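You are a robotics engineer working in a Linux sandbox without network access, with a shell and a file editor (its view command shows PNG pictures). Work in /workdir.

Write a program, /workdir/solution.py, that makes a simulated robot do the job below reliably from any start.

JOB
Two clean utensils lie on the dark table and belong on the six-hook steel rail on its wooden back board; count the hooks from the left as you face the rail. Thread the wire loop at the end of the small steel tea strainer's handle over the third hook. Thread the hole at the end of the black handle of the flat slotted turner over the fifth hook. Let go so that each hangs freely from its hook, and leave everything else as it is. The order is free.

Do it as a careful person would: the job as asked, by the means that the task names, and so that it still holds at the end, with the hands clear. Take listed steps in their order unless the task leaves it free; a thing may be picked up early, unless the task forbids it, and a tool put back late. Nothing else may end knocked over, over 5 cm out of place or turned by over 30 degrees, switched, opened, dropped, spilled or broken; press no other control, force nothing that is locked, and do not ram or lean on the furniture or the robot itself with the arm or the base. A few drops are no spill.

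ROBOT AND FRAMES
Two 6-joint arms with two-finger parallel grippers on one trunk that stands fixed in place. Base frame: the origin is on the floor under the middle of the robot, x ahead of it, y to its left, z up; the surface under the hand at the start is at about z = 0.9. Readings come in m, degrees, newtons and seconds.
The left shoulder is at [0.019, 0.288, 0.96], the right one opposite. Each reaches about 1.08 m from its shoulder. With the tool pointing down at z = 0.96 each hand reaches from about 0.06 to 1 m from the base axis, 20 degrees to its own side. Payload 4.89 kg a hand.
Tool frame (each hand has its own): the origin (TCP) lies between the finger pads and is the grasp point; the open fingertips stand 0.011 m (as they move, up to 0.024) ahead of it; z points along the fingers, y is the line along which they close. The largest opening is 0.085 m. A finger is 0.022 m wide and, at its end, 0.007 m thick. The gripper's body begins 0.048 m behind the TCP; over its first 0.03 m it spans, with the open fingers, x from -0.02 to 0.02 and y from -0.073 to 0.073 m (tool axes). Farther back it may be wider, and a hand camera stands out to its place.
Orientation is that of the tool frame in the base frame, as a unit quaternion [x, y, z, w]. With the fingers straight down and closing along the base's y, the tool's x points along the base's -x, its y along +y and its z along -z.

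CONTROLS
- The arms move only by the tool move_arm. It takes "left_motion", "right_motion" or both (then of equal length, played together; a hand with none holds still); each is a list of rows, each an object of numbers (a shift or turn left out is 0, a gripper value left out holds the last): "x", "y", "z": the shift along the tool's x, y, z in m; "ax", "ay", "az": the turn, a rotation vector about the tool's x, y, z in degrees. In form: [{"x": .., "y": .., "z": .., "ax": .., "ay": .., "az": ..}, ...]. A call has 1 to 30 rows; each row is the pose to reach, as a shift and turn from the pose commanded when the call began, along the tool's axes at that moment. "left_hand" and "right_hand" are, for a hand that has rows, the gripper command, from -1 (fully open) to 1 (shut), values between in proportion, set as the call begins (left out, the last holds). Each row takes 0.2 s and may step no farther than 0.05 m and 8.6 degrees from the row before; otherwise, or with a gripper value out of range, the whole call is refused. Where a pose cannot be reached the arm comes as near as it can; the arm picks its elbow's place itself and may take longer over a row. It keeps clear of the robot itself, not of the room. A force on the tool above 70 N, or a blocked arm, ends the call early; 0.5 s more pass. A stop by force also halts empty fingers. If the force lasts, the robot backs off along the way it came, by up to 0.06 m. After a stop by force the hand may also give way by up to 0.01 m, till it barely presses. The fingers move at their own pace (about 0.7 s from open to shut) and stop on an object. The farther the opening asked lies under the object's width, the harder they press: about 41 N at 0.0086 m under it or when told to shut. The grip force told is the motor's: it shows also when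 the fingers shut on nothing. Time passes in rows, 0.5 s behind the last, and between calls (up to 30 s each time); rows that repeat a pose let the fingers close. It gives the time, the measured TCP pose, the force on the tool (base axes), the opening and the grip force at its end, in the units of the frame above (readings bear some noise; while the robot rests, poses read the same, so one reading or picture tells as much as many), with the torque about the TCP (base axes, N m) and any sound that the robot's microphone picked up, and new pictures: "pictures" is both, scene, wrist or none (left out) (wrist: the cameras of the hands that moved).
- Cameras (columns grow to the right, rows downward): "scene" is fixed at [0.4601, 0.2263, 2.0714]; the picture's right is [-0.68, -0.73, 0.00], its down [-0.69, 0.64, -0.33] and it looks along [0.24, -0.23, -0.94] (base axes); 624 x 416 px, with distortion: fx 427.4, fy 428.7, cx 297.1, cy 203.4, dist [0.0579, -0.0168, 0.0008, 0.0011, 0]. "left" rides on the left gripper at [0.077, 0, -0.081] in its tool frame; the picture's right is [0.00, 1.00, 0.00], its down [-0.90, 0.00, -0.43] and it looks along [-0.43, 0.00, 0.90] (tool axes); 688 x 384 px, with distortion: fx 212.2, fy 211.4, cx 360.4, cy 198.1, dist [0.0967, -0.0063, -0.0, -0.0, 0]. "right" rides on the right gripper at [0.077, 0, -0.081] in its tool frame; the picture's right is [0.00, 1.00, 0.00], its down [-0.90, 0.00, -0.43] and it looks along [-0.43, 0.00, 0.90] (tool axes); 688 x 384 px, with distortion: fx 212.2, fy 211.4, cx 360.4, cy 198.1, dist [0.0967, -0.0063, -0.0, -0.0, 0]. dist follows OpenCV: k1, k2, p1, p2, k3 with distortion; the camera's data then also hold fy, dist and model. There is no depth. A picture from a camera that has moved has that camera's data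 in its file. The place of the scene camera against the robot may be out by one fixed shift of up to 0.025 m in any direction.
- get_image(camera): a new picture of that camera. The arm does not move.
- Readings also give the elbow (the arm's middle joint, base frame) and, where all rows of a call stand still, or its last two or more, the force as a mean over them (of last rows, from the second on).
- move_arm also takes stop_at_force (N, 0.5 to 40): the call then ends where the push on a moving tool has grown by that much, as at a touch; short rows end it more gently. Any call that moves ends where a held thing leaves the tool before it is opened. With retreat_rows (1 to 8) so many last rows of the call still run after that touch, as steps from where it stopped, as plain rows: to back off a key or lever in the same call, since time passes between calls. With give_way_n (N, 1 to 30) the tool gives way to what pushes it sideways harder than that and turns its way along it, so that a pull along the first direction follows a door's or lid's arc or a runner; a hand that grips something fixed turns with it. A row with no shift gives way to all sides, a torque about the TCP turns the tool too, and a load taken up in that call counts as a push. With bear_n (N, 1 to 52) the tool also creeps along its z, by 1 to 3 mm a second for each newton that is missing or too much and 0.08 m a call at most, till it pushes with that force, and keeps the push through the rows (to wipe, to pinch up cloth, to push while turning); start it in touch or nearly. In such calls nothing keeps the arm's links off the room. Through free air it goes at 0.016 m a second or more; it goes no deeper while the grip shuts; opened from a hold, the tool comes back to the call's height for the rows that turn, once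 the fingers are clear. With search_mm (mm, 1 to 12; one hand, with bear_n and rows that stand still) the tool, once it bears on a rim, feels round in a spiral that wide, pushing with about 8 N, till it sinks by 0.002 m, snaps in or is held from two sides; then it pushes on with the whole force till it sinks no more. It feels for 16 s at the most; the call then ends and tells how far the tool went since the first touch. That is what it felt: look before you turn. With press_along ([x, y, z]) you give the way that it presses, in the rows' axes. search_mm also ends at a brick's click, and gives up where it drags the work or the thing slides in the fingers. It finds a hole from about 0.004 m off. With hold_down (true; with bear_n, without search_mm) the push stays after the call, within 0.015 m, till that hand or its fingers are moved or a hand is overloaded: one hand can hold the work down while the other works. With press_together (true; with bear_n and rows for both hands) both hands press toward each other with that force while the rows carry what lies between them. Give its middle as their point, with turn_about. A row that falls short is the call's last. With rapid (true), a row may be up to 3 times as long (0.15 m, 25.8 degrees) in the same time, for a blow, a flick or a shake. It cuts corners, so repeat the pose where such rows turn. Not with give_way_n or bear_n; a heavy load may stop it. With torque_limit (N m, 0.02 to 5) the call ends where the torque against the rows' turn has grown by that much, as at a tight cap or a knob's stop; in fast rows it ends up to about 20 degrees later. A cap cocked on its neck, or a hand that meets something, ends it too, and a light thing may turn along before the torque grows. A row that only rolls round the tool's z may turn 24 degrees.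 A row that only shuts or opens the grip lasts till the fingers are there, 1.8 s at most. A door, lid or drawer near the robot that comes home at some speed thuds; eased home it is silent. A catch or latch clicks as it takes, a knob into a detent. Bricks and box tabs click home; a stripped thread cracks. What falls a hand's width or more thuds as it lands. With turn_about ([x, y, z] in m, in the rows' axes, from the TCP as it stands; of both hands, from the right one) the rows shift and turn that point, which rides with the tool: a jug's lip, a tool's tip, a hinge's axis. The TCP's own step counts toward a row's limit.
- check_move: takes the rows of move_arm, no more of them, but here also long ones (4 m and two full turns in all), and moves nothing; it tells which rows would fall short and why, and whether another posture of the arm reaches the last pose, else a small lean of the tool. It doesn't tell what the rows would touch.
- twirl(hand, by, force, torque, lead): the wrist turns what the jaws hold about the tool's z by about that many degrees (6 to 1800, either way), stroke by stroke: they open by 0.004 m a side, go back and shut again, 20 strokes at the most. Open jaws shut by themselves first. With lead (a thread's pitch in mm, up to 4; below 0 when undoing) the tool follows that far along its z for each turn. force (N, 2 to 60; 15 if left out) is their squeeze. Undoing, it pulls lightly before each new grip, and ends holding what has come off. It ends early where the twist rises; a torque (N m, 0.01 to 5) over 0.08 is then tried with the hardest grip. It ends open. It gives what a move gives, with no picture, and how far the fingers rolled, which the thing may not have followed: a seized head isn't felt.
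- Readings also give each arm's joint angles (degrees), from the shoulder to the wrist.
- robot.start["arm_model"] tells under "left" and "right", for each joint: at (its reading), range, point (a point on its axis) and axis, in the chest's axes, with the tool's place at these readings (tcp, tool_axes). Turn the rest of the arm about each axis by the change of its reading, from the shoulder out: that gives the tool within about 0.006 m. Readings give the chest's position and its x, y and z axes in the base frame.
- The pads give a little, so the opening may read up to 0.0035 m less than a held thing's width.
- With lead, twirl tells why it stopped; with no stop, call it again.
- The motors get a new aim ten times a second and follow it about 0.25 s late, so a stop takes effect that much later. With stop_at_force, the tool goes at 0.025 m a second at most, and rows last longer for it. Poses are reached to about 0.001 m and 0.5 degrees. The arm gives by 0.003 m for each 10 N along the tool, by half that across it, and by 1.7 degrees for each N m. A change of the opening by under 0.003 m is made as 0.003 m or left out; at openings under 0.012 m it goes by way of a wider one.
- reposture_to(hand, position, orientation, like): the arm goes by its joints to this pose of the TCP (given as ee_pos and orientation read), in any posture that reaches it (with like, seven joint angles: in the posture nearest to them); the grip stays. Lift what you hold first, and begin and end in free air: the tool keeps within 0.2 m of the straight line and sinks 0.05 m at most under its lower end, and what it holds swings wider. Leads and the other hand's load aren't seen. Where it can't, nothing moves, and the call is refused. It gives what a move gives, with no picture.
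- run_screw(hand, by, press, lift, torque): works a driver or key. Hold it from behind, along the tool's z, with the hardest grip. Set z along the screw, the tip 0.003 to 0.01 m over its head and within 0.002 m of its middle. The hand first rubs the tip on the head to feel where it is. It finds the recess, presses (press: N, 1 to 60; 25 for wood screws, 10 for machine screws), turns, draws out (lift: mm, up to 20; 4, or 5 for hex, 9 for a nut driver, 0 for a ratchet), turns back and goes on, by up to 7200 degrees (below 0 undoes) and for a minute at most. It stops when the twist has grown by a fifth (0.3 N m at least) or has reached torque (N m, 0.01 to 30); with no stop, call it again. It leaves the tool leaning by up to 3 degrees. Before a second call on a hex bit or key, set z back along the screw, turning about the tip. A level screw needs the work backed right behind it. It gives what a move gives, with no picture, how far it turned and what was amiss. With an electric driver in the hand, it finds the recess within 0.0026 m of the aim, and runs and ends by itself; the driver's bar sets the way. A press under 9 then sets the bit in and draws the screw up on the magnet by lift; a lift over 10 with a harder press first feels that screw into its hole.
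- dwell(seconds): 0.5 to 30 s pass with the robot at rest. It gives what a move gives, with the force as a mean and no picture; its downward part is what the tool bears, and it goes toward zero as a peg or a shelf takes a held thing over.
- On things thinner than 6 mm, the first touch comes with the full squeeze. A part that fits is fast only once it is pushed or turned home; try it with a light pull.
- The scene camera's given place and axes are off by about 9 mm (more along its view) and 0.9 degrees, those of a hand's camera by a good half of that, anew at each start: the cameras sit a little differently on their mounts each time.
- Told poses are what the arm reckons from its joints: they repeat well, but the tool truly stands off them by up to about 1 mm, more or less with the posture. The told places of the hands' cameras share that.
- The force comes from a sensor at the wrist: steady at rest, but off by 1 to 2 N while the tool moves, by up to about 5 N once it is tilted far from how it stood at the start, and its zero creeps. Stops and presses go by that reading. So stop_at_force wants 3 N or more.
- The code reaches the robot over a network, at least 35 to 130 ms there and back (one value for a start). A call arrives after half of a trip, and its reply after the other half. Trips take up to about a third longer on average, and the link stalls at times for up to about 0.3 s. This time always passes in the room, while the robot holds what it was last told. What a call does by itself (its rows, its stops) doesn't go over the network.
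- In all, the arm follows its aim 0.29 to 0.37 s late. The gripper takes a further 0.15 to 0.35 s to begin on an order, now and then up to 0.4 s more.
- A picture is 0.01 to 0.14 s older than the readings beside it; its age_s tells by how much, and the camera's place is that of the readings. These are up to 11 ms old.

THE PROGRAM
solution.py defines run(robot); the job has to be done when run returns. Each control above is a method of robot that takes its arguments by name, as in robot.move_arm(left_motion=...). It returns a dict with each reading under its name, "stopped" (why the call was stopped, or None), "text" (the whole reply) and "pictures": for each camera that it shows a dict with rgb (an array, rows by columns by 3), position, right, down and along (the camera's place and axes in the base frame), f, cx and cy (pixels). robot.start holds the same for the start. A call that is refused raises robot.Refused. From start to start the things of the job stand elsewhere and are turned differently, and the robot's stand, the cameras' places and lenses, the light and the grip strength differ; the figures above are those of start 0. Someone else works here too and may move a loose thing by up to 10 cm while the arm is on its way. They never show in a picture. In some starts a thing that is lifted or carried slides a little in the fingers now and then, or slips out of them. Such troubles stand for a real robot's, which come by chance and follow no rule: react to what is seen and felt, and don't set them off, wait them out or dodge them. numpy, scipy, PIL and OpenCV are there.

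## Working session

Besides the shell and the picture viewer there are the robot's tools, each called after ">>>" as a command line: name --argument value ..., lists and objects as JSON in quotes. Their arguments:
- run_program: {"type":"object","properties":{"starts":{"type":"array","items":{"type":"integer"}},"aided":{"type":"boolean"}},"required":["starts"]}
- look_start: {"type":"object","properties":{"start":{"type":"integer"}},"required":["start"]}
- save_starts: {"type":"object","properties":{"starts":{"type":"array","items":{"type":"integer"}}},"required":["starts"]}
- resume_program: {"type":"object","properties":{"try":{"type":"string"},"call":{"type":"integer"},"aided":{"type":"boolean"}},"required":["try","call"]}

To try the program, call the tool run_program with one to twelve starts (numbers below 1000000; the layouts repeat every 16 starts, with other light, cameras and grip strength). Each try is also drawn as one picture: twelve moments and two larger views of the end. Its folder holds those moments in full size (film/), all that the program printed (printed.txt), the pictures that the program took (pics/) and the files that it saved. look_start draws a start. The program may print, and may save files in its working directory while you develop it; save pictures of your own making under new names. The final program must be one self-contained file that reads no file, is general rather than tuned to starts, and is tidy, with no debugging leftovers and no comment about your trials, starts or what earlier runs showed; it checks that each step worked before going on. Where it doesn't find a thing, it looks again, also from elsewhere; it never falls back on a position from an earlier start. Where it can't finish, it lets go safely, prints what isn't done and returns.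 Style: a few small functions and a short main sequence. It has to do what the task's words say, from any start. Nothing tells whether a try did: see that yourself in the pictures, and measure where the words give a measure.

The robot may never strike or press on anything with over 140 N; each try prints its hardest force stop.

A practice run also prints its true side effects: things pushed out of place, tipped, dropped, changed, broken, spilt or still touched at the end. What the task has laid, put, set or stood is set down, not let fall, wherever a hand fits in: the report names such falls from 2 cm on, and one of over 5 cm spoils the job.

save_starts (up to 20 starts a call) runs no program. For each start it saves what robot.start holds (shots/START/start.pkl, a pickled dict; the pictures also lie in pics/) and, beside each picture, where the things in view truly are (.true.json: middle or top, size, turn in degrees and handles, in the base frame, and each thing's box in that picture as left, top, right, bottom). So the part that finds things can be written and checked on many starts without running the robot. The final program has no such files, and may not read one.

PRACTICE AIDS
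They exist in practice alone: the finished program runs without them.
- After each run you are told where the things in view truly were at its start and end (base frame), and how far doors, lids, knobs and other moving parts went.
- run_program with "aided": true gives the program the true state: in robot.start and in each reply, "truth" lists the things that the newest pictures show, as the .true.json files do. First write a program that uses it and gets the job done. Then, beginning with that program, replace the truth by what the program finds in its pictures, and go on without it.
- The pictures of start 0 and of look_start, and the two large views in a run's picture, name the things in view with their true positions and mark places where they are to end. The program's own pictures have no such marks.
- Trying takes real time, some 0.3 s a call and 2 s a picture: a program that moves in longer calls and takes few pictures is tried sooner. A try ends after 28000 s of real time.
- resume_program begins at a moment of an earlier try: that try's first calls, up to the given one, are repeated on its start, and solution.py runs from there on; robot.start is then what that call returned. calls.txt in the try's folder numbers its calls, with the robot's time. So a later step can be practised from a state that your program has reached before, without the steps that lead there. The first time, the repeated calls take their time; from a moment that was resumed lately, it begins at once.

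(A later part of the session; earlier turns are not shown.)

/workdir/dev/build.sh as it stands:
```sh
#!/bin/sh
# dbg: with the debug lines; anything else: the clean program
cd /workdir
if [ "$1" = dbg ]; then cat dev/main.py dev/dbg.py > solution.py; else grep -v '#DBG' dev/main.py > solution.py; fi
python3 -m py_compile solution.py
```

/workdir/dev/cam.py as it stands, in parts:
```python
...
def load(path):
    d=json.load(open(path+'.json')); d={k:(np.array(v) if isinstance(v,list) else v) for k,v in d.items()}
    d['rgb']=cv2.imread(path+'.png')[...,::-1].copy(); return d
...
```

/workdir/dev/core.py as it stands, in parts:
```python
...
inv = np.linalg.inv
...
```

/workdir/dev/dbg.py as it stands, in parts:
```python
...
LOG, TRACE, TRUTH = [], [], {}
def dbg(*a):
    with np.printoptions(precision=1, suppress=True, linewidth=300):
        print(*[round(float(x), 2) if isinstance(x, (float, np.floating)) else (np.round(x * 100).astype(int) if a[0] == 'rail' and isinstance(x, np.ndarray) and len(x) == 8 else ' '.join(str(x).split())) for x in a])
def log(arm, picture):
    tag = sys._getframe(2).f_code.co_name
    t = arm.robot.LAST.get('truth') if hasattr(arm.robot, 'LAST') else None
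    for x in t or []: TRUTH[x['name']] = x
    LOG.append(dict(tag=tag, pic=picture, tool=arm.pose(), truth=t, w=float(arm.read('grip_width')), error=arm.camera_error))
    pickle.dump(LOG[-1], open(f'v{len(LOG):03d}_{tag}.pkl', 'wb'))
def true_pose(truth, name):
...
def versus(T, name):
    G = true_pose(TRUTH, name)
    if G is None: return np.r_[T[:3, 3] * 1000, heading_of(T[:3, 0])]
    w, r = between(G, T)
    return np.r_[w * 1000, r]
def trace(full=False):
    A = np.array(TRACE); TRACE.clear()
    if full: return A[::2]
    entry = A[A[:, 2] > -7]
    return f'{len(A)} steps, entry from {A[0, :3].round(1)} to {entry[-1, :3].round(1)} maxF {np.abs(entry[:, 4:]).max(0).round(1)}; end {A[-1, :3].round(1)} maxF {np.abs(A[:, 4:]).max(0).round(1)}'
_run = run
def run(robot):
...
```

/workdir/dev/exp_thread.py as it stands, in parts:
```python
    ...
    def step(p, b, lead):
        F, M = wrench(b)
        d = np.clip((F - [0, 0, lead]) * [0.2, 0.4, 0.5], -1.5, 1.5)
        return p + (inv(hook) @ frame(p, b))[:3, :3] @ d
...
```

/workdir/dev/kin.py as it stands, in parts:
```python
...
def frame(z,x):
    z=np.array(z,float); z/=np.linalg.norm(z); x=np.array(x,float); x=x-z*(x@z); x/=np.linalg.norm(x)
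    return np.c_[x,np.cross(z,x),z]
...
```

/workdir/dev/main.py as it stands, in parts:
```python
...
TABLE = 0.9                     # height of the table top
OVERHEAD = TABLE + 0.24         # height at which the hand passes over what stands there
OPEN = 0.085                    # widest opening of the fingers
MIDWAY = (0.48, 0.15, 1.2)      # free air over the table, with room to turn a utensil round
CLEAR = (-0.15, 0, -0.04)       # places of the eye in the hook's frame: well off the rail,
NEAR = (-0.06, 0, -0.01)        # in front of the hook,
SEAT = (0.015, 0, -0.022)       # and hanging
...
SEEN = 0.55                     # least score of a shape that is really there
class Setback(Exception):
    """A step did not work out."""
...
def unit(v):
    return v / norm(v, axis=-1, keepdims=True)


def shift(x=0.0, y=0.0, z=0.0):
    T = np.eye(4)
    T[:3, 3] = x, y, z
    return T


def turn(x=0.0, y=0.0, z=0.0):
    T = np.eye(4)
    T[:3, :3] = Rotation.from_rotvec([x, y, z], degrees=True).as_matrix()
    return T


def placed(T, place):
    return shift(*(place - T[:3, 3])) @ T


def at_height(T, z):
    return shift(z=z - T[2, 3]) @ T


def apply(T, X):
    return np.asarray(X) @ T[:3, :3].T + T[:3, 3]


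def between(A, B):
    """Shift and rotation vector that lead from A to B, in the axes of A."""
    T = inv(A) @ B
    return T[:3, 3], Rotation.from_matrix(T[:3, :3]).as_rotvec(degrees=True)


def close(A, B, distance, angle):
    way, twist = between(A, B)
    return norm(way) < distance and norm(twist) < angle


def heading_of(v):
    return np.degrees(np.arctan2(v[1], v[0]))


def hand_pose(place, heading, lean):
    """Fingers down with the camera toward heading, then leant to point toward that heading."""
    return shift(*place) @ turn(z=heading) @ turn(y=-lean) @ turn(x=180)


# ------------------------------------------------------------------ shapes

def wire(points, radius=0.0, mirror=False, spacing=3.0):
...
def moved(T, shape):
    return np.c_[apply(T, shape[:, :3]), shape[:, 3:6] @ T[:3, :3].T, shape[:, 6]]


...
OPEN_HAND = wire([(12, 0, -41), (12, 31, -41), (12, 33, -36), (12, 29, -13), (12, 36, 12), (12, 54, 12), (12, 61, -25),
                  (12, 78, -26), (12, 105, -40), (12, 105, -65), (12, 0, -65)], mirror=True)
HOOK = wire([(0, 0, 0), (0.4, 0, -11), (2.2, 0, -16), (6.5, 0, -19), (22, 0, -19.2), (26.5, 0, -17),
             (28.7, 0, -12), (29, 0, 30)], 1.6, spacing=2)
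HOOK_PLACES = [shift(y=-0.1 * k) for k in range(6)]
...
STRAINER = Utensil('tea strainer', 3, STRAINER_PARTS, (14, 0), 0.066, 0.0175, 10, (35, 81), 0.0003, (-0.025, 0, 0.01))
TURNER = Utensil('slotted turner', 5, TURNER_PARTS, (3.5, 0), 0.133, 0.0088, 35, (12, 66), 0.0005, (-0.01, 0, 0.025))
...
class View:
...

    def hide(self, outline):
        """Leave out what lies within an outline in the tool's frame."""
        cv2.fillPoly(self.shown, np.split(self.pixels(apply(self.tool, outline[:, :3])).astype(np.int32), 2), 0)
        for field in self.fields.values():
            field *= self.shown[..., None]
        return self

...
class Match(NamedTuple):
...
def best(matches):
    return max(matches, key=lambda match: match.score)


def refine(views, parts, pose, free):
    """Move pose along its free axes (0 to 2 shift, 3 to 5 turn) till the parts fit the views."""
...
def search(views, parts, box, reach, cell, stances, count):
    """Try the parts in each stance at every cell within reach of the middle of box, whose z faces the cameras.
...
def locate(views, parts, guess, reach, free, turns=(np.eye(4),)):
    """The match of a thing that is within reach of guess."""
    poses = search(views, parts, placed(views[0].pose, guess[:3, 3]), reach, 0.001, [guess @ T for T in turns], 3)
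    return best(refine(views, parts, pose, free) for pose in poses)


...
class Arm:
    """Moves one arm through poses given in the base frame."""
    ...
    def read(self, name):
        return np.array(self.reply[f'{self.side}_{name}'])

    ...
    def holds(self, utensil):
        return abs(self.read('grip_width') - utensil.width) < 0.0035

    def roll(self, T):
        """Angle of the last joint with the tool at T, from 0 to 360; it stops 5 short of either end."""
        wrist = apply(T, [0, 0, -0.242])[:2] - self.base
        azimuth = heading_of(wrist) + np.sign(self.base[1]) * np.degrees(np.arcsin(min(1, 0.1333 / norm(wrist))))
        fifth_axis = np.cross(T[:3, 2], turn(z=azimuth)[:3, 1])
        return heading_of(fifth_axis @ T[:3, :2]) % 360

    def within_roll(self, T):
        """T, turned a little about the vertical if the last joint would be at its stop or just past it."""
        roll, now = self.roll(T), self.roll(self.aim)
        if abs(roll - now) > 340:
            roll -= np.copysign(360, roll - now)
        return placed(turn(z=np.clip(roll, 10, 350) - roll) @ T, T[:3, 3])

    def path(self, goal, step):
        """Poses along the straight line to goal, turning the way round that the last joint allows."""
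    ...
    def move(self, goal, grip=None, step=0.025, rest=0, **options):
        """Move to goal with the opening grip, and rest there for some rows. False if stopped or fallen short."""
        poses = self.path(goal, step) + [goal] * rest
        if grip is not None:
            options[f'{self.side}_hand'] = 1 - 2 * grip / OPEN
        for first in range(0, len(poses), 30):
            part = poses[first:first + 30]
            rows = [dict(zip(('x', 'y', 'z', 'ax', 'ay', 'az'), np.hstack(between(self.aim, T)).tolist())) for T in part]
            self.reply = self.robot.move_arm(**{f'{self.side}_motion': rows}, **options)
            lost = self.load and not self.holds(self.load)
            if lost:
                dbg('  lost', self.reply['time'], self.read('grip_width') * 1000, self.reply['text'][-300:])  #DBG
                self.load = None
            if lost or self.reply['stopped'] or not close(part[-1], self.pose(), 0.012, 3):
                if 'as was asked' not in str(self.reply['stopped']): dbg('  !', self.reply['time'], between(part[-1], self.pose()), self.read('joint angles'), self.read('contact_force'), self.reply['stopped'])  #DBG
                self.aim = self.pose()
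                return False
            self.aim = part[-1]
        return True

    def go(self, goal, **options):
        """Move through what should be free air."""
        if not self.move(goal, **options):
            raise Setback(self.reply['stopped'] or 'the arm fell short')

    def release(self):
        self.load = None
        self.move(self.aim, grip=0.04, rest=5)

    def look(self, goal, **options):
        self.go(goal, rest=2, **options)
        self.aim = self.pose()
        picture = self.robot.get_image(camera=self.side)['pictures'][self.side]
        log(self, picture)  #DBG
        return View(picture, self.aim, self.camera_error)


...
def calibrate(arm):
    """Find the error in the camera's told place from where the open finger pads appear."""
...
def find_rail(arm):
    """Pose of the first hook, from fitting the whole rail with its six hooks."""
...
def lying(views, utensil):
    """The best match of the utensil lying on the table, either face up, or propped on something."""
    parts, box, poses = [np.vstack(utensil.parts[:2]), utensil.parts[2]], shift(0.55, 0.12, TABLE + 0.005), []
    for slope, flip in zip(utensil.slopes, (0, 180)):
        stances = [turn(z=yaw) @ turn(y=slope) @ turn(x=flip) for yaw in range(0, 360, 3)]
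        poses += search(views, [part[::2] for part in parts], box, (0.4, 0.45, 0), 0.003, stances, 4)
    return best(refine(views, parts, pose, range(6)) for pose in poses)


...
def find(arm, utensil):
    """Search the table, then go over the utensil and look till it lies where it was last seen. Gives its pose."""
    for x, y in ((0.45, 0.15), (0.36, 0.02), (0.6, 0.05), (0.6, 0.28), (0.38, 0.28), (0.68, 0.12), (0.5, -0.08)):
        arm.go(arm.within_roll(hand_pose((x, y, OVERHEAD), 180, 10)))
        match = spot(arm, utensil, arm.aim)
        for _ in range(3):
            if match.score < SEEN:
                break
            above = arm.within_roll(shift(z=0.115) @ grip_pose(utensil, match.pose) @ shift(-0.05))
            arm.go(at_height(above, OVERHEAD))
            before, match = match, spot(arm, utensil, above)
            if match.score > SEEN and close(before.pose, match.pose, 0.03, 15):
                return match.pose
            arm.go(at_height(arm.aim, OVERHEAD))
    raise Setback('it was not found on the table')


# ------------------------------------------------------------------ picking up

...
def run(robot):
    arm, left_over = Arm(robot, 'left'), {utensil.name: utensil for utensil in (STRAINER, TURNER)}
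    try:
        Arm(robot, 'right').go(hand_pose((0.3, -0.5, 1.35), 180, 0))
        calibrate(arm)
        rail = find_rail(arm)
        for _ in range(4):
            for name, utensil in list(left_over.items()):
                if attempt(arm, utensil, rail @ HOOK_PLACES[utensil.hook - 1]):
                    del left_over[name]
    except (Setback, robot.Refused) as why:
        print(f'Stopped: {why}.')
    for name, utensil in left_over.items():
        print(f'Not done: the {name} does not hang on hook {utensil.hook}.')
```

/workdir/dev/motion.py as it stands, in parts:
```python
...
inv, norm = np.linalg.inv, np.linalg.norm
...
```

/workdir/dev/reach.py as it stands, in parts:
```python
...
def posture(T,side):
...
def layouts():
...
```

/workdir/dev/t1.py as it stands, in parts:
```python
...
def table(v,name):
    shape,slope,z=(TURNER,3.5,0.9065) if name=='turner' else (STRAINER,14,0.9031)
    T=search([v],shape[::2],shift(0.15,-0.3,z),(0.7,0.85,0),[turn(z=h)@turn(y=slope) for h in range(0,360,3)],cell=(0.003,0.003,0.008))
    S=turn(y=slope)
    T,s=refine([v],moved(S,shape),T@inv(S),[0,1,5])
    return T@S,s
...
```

```bash
cd /workdir/dev; python3 - <<'EOF'
s=open('main.py').read()
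s=s.replace('''    return best(refine(views, parts, pose, range(6)) for pose in poses)
''','''    matches = [refine(views, parts, pose, range(6)) for pose in poses]
    return best(Match(score * min(1, 2 * views[0].facing(pose)), pose) for score, pose in matches)
''')
s=s.replace('''    def hide(self, outline):''','''    def facing(self, T):
        """1 if a flat thing at T faces the camera, 0 if it is seen edge on and would fit any line."""
        return abs(T[:3, 2] @ unit(T[:3, 3] - self.pose[:3, 3]))

    def hide(self, outline):''')
s=s.replace("above = arm.within_roll(shift(z=0.115) @ grip_pose(utensil, match.pose) @ shift(-0.05))","above = arm.within_roll(shift(z=0.14) @ grip_pose(utensil, match.pose, 15))")
a=s.index("# ------------------------------------------------------------------ picking up")
s=s[:a]+'''# ------------------------------------------------------------------ picking up and putting down

def grip_pose(utensil, eye, lean):
    return hand_pose(apply(eye, [-utensil.back, 0, 0]), heading_of(eye[:3, 0]), lean)


def pick_up(arm, utensil, eye, lean):
    """Feel down astride the handle till the fingertips meet the table, and grip. Gives the eye in the tool's frame."""
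    planned = grip_pose(utensil, eye, lean)
    grip = arm.within_roll(planned)
    arm.go(grip @ shift(z=-0.065), grip=utensil.width + 0.022)
    if arm.move(grip @ shift(z=-0.025), step=0.005, stop_at_force=5):
        arm.move(grip, step=0.002, stop_at_force=4)
    short = between(arm.aim, grip)[0][2]
    dbg('touch', short * 1000, (arm.aim[2, 3] - TABLE) * 1000, arm.read('contact_force'))  #DBG
    if short > 0.028:
        raise Setback('something is in the way of the fingers')
    arm.go(shift(z=0.0015) @ arm.aim, grip=0, rest=6)
    dbg('width', arm.read('grip_width') * 1000, arm.read('contact_force'))  #DBG
    if not arm.holds(utensil):
        raise Setback('the fingers missed it')
    arm.load = utensil
    along = between(planned, eye)[0]
    return shift(z=short) @ turn(x=180) @ turn(y=heading_of(along[::2])) @ shift(utensil.back)


def put_down(arm, grip):
    """Lay the held utensil down where the tool once gripped it."""
    arm.move(at_height(grip, OVERHEAD))
    arm.move(shift(z=0.09) @ grip)
    arm.move(shift(z=-0.005) @ grip, step=0.004, stop_at_force=10)


# ------------------------------------------------------------------ hanging

def offer(arm, hook, held, place, tilt):
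    """Tool pose with the eye at place in the hook's frame and the handle tilted, swung about the eye's own
    axis as far as the last joint needs."""
    eye = hook @ shift(*place) @ turn(y=-tilt)
    for swing in np.arange(0, -60, -0.5):
        T = eye @ turn(z=swing) @ inv(held)
        if 270 < arm.roll(T) < 348:
            return T
    raise Setback('the wrist cannot turn it to the hook')


def weigh(arm, utensil, hook, held):
    """Gives the force that the wrist reads in free air before the hook, as a function of the handle's tilt."""
    tilts, readings = np.linspace(*utensil.tilts, 3), []
    arm.go(offer(arm, hook, held, CLEAR, tilts[1]))
    for tilt in tilts[::-1]:
        arm.go(offer(arm, hook, held, NEAR, tilt), rest=4)
        readings.insert(0, arm.read('mean force'))
    return lambda tilt: [np.interp(tilt, tilts, force) for force in np.transpose(readings)]


def in_hand(view, utensil, held):
    """Match of the held eye in the tool's frame; the handle may have slid along and turned between the fingers."""
    grip = view.tool @ held @ shift(-utensil.back)
    parts = [moved(shift(utensil.back), part) for part in utensil.parts[:2]]
    poses = search([view], parts, grip, (0.03, 0.003, 0), 0.001, [grip @ turn(y=pitch) for pitch in range(-25, 26)], 3)
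    score, pose = best(refine([view], parts, pose, [0, 1, 4]) for pose in poses)
    dbg('eye', versus(pose @ shift(utensil.back), utensil.name)[:3], score, 'slid', (np.hstack(between(view.tool @ held, pose @ shift(utensil.back))) * [1000, 1000, 1000, 1, 1, 1])[[0, 1, 2, 4]])  #DBG
    return Match(score, inv(view.tool) @ pose @ shift(utensil.back))


def sight(arm, utensil, hook, held):
    """Measure the hook and the held eye in the same pictures, taken from either side. Gives both poses."""
    pose = offer(arm, hook, held, utensil.aloft, utensil.tilts[0])
    views = [arm.look(shift(*side * hook[:3, 1]) @ pose, step=0.02) for side in (0.055, -0.028)]
    tip = locate(views, [HOOK], hook, 0.015, [0, 1, 2])
    dbg('hook', versus(tip.pose, 'third' if utensil.hook == 3 else 'fifth')[:3], tip.score)  #DBG
    for view in views[::-1]:
        eye = in_hand(view, utensil, held)
        if min(eye.score, tip.score) > SEEN:
            return tip.pose, eye.pose
    raise Setback('its eye or the hook does not show')


def thread(arm, utensil, hook, held, idle):
    """Lower the eye over the tip and turn it round the bend, yielding to the hook at every step.

    idle gives the force that the wrist reads at each tilt in free air. True if the hook then bears a pull on
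    the handle; otherwise the eye is taken back the way it came."""
    tilt, last = utensil.tilts
    place, pushes = apply(turn(y=-tilt), [0, 0, 0.01]), 0
    trail = [offer(arm, hook, held, place + (-0.005, 0, 0.005), tilt)]
    arm.go(trail[0], step=0.015)
    for _ in range(60):
        trail.append(offer(arm, hook, held, place, tilt))
        arm.move(trail[-1], step=0.008, stop_at_force=20)
        axes = (arm.pose() @ held)[:3, :3]
        force = (arm.read('contact_force') - idle(tilt)) @ axes
        TRACE.append(np.r_[place * 1000, tilt, force]); peek(arm, utensil, held)  #DBG
        force -= np.clip(force, -0.7, 0.7)
        entered = place[2] < -0.008 or tilt > utensil.tilts[0]
        pushes = pushes + 1 if force[2] > 0.8 and tilt in utensil.tilts else 0
        if pushes > 5 or norm(force) > 15 or (tilt == last and place[0] > 0.011):
            break
        give = (force - (0, 0, 1.8 if force.any() else 4)) * (0.0002, 0.8 * utensil.give, utensil.give)
        place = place + hook[:3, :3].T @ axes @ np.clip(give, -0.0018, 0.0018)
        tilt = min(last, tilt + 3 * entered)
    caught = tilt == last and not arm.move(shift(*-0.014 * axes[:, 0]) @ arm.aim, step=0.001, stop_at_force=4)
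    dbg('threaded' if caught else 'not threaded', trace(not caught), 'pull', between(trail[-1], arm.aim)[0] * 1000)  #DBG
    if not caught:
        for pose in trail[::-2] + trail[:1]:
            arm.move(pose, step=0.008, stop_at_force=25)
    return caught


def settle(arm, utensil, hook, held):
    """Bring the grip under the hook, so that the utensil turns upright between the fingers and won't swing."""
    start = arm.aim
    point = apply(inv(hook) @ start @ held, [-utensil.back, 0, 0])
    for x in np.linspace(point[0], SEAT[0] - 0.003, 5)[1:]:
        drop = np.sqrt(utensil.back ** 2 - (SEAT[0] - x) ** 2) - np.sqrt(utensil.back ** 2 - (SEAT[0] - point[0]) ** 2)
        arm.move(shift(*hook[:3, :3] @ (x - point[0], 0, -drop)) @ start, stop_at_force=15)


def hangs(arm, utensil, hook, held):
    """Look whether the utensil hangs from the hook."""
    upright = hook @ shift(*SEAT) @ turn(y=-88)
    turns = [turn(x=twist) @ turn(z=sway) for twist in (-40, -20, 0, 20, 40, 180) for sway in (-4, -2, 0, 2, 4)]
    for side in (0, 0.04, -0.04):
        view = arm.look(offer(arm, hook, held, (CLEAR[0], side, 0), utensil.tilts[1]), grip=OPEN).hide(OPEN_HAND)
        match = locate([view], utensil.parts[1:], upright, 0.01, [0, 1, 3, 4, 5], turns)
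        dbg('hangs', np.hstack(between(upright, match.pose)) * [1000, 1000, 1000, 1, 1, 1], match.score)  #DBG
        if match.score > 0.4:
            return True
    return False


def hang(arm, utensil, hook, held):
    """Thread the held utensil on the hook and let go."""
    for offset in ((0, 0), (0, 0), (0.0025, 0), (-0.0025, 0)):
        idle = weigh(arm, utensil, hook, held)
        hook, held = sight(arm, utensil, hook, held)
        if thread(arm, utensil, hook @ shift(*offset), held, idle):
            break
        arm.go(shift(*NEAR[0] * hook[:3, 0]) @ arm.aim)
    else:
        raise Setback('its eye did not go over the hook')
    if utensil.tilts[1] < 75:
        settle(arm, utensil, hook, held)
    arm.release()
    arm.go(arm.aim @ shift(z=-0.06), step=0.01)
    if not hangs(arm, utensil, hook, held):
        raise Setback('it does not hang')


def leave(arm, hook, held):
    """Back away from the rail, turning the fingers down again."""
    for tilt in np.linspace(heading_of((inv(hook) @ arm.aim @ held)[::2, 0]), 20, 3):
        arm.move(offer(arm, hook, held, CLEAR, tilt))
    arm.go(placed(arm.aim, MIDWAY))


# ------------------------------------------------------------------ the job

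def attempt(arm, utensil, hook, homes):
    """One try at hanging the utensil, which ends with the hand empty over the table. True if it hangs."""
    try:
        eye = find(arm, utensil)
        cramped = apply(inv(hook) @ grip_pose(utensil, eye, utensil.lean), [0, 0, -0.3])[0] > -0.06
        held = pick_up(arm, utensil, eye, 0 if cramped else utensil.lean)
        homes.setdefault(utensil.name, arm.aim)
        arm.go(at_height(arm.aim, OVERHEAD), step=0.018)
        arm.go(placed(offer(arm, hook, held, CLEAR, 20), MIDWAY))
        try:
            hang(arm, utensil, hook, held)
        finally:
            leave(arm, hook, held)
        return True
    except Setback as why:
        print(f'Setback with the {utensil.name}: {why}.')
    if arm.load:
        put_down(arm, homes[utensil.name])
    arm.release()
    arm.go(at_height(arm.aim, OVERHEAD))
    return False


def run(robot):
    arm, homes, hung = Arm(robot, 'left'), {}, set()
    try:
        Arm(robot, 'right').go(hand_pose((0.3, -0.5, 1.35), 180, 0))
        calibrate(arm)
        rail = find_rail(arm)
        for utensil in 2 * (3 * [STRAINER] + 3 * [TURNER]):
            if utensil.name not in hung and attempt(arm, utensil, rail @ HOOK_PLACES[utensil.hook - 1], homes):
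                hung.add(utensil.name)
    except (Setback, robot.Refused) as why:
        print(f'Stopped: {why}.')
    for utensil in (STRAINER, TURNER):
        if utensil.name not in hung:
            print(f'Not done: the {utensil.name} does not hang on hook {utensil.hook}.')
'''
a=s.index("            lost = self.load and"); b=s.index("            self.aim = part[-1]\n")
s=s[:a]+'''            arrived = not self.reply['stopped'] and close(part[-1], self.pose(), 0.012, 3)
            if not arrived and 'as was asked' not in str(self.reply['stopped']): dbg('  !', self.reply['time'], between(part[-1], self.pose())[0] * 1000, between(part[-1], self.pose())[1], self.read('joint angles'), self.read('contact_force'), self.read('grip_width') * 1000, self.reply['stopped'])  #DBG
            self.aim = part[-1] if arrived else self.pose()
            if self.load and self.read('grip_width') < 0.004:
                self.load = None
                raise Setback('it slipped out of the fingers')
            if not arrived:
                return False
'''+s[b+len("            self.aim = part[-1]\n"):]
open('main.py','w').write(s)

d=open('dbg.py').read()
a=d.index("_run = run")
d=d[:a]+'''def peek(arm, utensil, held):
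    pass
REPLIES = []
_run = run
def run(robot):
    class Spy:
        start, Refused = robot.start, robot.Refused
        def get_image(self, **k):
            self.LAST = robot.get_image(**k); return self.LAST
        def move_arm(self, **k):
            r = robot.move_arm(**k)
            f = sys._getframe(2)
            while f.f_code.co_name in ('go', 'look', 'release', '<listcomp>'): f = f.f_back
            REPLIES.append(dict({n: v for n, v in r.items() if n.startswith('left') or n in ('time', 'stopped', 'heard')}, tag=f.f_code.co_name))
            return r
        def __getattr__(self, n): return getattr(robot, n)
    try: _run(Spy())
    finally: pickle.dump(REPLIES, open('replies.pkl', 'wb'))
'''
d=d.replace("    tag = sys._getframe(2).f_code.co_name\n","    f = sys._getframe(2)\n    tag = (f.f_back if f.f_code.co_name.startswith('<') else f).f_code.co_name\n")
d=d.replace("error=arm.camera_error))","error=arm.camera_error, time=arm.reply['time']))")
open('dbg.py','w').write(d)
EOF
sed -n '/^class Arm/,/^# ---.*finding/p' main.py
cat > t7.py <<'EOF'
from lab import *
import reach
class R: start=pickle.load(open('/workdir/shots/0/start.pkl','rb'))
arm=Arm(R,'left')
for k,th in reach.layouts().items():
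  out=[]
  for u,n in ((STRAINER,'third'),(TURNER,'fifth')):
    hook=true_pose(th,n); held=shift(z=0.004 if u is STRAINER else 0.014)@turn(x=180)@turn(y=u.lean+u.slopes[0])@shift(u.back)
    ts=np.linspace(*u.tilts,3); p=offer(arm,hook,held,u.aloft,ts[0])
    seq=[placed(offer(arm,hook,held,CLEAR,20),MIDWAY),offer(arm,hook,held,CLEAR,ts[1])]+[offer(arm,hook,held,NEAR,t) for t in ts[::-1]]+[shift(*s*hook[:3,1])@p for s in (0.055,-0.028)]
    seq+=[offer(arm,hook,held,(0,0,0.012),ts[0])]; seq+=[shift(*NEAR[0]*hook[:3,0])@seq[-1],seq[1]]+[offer(arm,hook,held,CLEAR,t) for t in np.linspace(ts[2],20,3)]
    arm.aim=seq[0]; rs=[arm.roll(seq[0])]; rr=0
    for T in seq[1:]:
        P=arm.path(T,0.025); rs.append(max((arm.roll(q)-180)%360+180 for q in P)); rr=max(rr,max(reach.posture(q,'left')[0] for q in P)); arm.aim=T
    out+=[np.array(rs).round().astype(int),rr]
  dbg(str(k),*out)
EOF
python3 t7.py
```

```text
class Arm:
    """Moves one arm through poses given in the base frame."""

    def __init__(self, robot, side):
        self.robot, self.side, self.reply = robot, side, robot.start
        self.base = np.array(robot.start['arm_model'][side]['point'][0][:2])
        self.aim = self.pose()
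        self.camera_error = np.zeros(3)
        self.load = None

    def read(self, name):
        return np.array(self.reply[f'{self.side}_{name}'])

    def pose(self):
        T = shift(*self.read('ee_pos'))
        T[:3, :3] = Rotation.from_quat(self.read('orientation')).as_matrix()
        return T

    def holds(self, utensil):
        return abs(self.read('grip_width') - utensil.width) < 0.0035

    def roll(self, T):
        """Angle of the last joint with the tool at T, from 0 to 360; it stops 5 short of either end."""
        wrist = apply(T, [0, 0, -0.242])[:2] - self.base
        azimuth = heading_of(wrist) + np.sign(self.base[1]) * np.degrees(np.arcsin(min(1, 0.1333 / norm(wrist))))
        fifth_axis = np.cross(T[:3, 2], turn(z=azimuth)[:3, 1])
        return heading_of(fifth_axis @ T[:3, :2]) % 360

    def within_roll(self, T):
        """T, turned a little about the vertical if the last joint would be at its stop or just past it."""
        roll, now = self.roll(T), self.roll(self.aim)
        if abs(roll - now) > 340:
            roll -= np.copysign(360, roll - now)
        return placed(turn(z=np.clip(roll, 10, 350) - roll) @ T, T[:3, 3])

    def path(self, goal, step):
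        """Poses along the straight line to goal, turning the way round that the last joint allows."""
        swing = (heading_of(goal[:3, 1]) - heading_of(self.aim[:3, 1]) + 180) % 360 - 180
        tilt, way = between(turn(z=swing) @ self.aim, goal)[1], goal[:3, 3] - self.aim[:3, 3]
        routes = []
        for angle in (swing, swing - np.copysign(360, swing)):
            count = int(np.ceil(max(norm(way) / step, (abs(angle) + norm(tilt)) / 6, 1)))
            routes.append([placed(turn(z=t * angle) @ self.aim @ turn(*t * tilt), self.aim[:3, 3] + t * way)
                           for t in np.linspace(0, 1, count + 1)])
        return min(routes, key=lambda route: np.abs(np.diff([self.roll(T) for T in route])).max() > 180)[1:]

    def move(self, goal, grip=None, step=0.025, rest=0, **options):
        """Move to goal with the opening grip, and rest there for some rows. False if stopped or fallen short."""
        poses = self.path(goal, step) + [goal] * rest
        if grip is not None:
            options[f'{self.side}_hand'] = 1 - 2 * grip / OPEN
        for first in range(0, len(poses), 30):
            part = poses[first:first + 30]
            rows = [dict(zip(('x', 'y', 'z', 'ax', 'ay', 'az'), np.hstack(between(self.aim, T)).tolist())) for T in part]
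            self.reply = self.robot.move_arm(**{f'{self.side}_motion': rows}, **options)
            arrived = not self.reply['stopped'] and close(part[-1], self.pose(), 0.012, 3)
            if not arrived and 'as was asked' not in str(self.reply['stopped']): dbg('  !', self.reply['time'], between(part[-1], self.pose())[0] * 1000, between(part[-1], self.pose())[1], self.read('joint angles'), self.read('contact_force'), self.read('grip_width') * 1000, self.reply['stopped'])  #DBG
            self.aim = part[-1] if arrived else self.pose()
            if self.load and self.read('grip_width') < 0.004:
                self.load = None
                raise Setback('it slipped out of the fingers')
            if not arrived:
                return False
        return True

    def go(self, goal, **options):
        """Move through what should be free air."""
        if not self.move(goal, **options):
            raise Setback(self.reply['stopped'] or 'the arm fell short')

    def release(self):
        self.load = None
        self.move(self.aim, grip=0.04, rest=5)

    def look(self, goal, **options):
        self.go(goal, rest=2, **options)
        self.aim = self.pose()
        picture = self.robot.get_image(camera=self.side)['pictures'][self.side]
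        log(self, picture)  #DBG
        return View(picture, self.aim, self.camera_error)


# ------------------------------------------------------------------ finding things
0 [354 353 348 348 348 347 349 348 348 349 348 349 349] 0.69 [340 348 350 351 349 347 349 349 349 350 352 351 350] 0.74
1 [353 353 348 349 349 346 349 348 349 349 349 350 349] 0.64 [338 348 352 352 350 347 350 349 349 351 352 350 350] 0.71
2 [353 353 348 348 348 347 349 348 348 349 348 349 349] 0.7 [340 348 351 351 350 347 349 348 349 350 352 351 350] 0.76
3 [351 351 348 348 348 347 349 348 348 349 348 349 348] 0.71 [338 348 350 350 349 347 349 349 349 350 351 350 350] 0.76
4 [353 353 348 349 349 346 349 348 349 349 349 350 349] 0.65 [339 348 352 352 350 347 349 348 349 351 352 350 350] 0.73
6 [354 354 348 348 348 347 349 348 348 349 348 349 349] 0.68 [340 348 351 351 350 347 349 349 349 350 352 351 350] 0.74
7 [346 350 348 348 348 347 349 349 348 349 348 349 349] 0.71 [334 348 351 351 350 347 349 349 349 350 352 351 350] 0.77
8 [346 350 348 348 349 347 349 349 348 349 349 350 349] 0.7 [333 348 352 352 350 347 349 348 349 351 352 351 350] 0.77
9 [348 350 348 348 349 347 349 348 348 349 348 349 349] 0.72 [336 348 351 351 350 347 349 349 349 350 352 351 350] 0.78
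10 [351 351 348 348 348 347 349 348 348 348 348 349 348] 0.69 [337 348 350 350 349 347 349 349 349 350 351 351 349] 0.75
11 [350 350 348 348 348 347 349 348 348 348 348 349 349] 0.71 [336 348 350 350 349 347 349 349 349 350 351 350 349] 0.76
12 [ 2 361 348 348 348 347 350 349 348 349 348 349 349] 0.61 [345 349 352 352 350 347 350 349 350 351 352 351 350] 0.68
13 [350 351 348 349 348 346 349 348 349 349 349 349 349] 0.67 [337 348 351 352 350 347 349 348 349 350 352 351 350] 0.74
15 [347 350 348 348 349 347 349 348 348 349 349 349 349] 0.71 [335 348 351 352 350 347 349 348 349 350 352 351 350] 0.78
```

```bash
cd /workdir/dev; python3 - <<'EOF'
s=open('main.py').read()
s=s.replace("MIDWAY = (0.48, 0.15, 1.2)      # free air over the table, with room to turn a utensil round\n","")
s=s.replace('''# ------------------------------------------------------------------ shapes
''','''MIDWAY = hand_pose((0.48, 0.15, OVERHEAD), -45, 35)  # over the open table, with room to turn a utensil round


# ------------------------------------------------------------------ shapes
''')
a=s.index("def put_down("); b=s.index("# ------------------------------------------------------------------ hanging")
s=s[:a]+'''def put_down(arm, utensil, held):
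    """Lay the held utensil on the open table, feeling for the touch."""
    down = shift(0.42, -0.08, TABLE) @ turn(z=-90) @ turn(y=utensil.slopes[0]) @ inv(held)
    arm.move(at_height(down, OVERHEAD))
    arm.move(at_height(down, TABLE + 0.02), step=0.005, stop_at_force=10)


'''+s[b:]
s=s.replace("    arm.go(placed(arm.aim, MIDWAY))\n","    arm.go(MIDWAY)\n")
a=s.index("def attempt("); b=s.index("def run(")
s=s[:a]+'''def fetch_and_hang(arm, utensil, hook):
    """One try at hanging the utensil. If it lies propped or near the board, it is only moved to the open table."""
    eye = find(arm, utensil)
    cramped = apply(inv(hook) @ grip_pose(utensil, eye, utensil.lean), [0, 0, -0.3])[0] > -0.06
    held = pick_up(arm, utensil, eye, 0 if cramped else utensil.lean)
    try:
        arm.go(at_height(arm.aim, OVERHEAD), step=0.018)
        arm.go(MIDWAY)
        if not -4 < heading_of(held[::2, 0]) - utensil.lean < utensil.slopes[0] + 10:
            raise Setback('it has to be gripped anew')
        try:
            hang(arm, utensil, hook, held)
        finally:
            leave(arm, hook, held)
    finally:
        if arm.load:
            put_down(arm, utensil, held)


def attempt(arm, utensil, hook):
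    """True if the utensil has been hung. Either way the hand ends empty over the table."""
    try:
        fetch_and_hang(arm, utensil, hook)
        return True
    except Setback as why:
        print(f'Setback with the {utensil.name}: {why}.')
    arm.release()
    arm.go(at_height(arm.aim, OVERHEAD))
    return False


'''+s[b:]
s=s.replace("arm, homes, hung = Arm(robot, 'left'), {}, set()","arm, hung = Arm(robot, 'left'), set()").replace("HOOK_PLACES[utensil.hook - 1], homes)","HOOK_PLACES[utensil.hook - 1])")
open('main.py','w').write(s)
d=open('dbg.py').read()
d=d.replace('''def peek(arm, utensil, held):
    pass
''','''def peek(arm, utensil, held):
    if len(TRACE) % 6 == 4:
        arm.aim = arm.pose()
        p = arm.robot.get_image(camera='left')['pictures']['left']; log(arm, p)
''')
open('dbg.py','w').write(d)
t=open('t7.py').read().replace("placed(offer(arm,hook,held,CLEAR,20),MIDWAY)","MIDWAY").replace("np.linspace(ts[2],20,3)]","np.linspace(ts[2],20,3)]+[MIDWAY]")
open('t7.py','w').write(t)
EOF
python3 t7.py | sed -n '1p;12p;14p'; ./build.sh dbg
```

```text
0 [327 348 348 348 348 347 349 348 348 349 348 349 349 346] 0.69 [327 349 350 351 349 347 349 349 349 350 352 351 350 347] 0.74
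12 [327 348 348 348 348 347 350 349 348 349 348 349 349 346] 0.61 [327 349 352 352 350 347 350 349 350 351 352 351 350 346] 0.68
15 [327 349 348 348 349 347 349 348 348 349 349 349 349 346] 0.71 [327 349 351 352 350 347 349 348 349 350 352 351 350 347] 0.78
```

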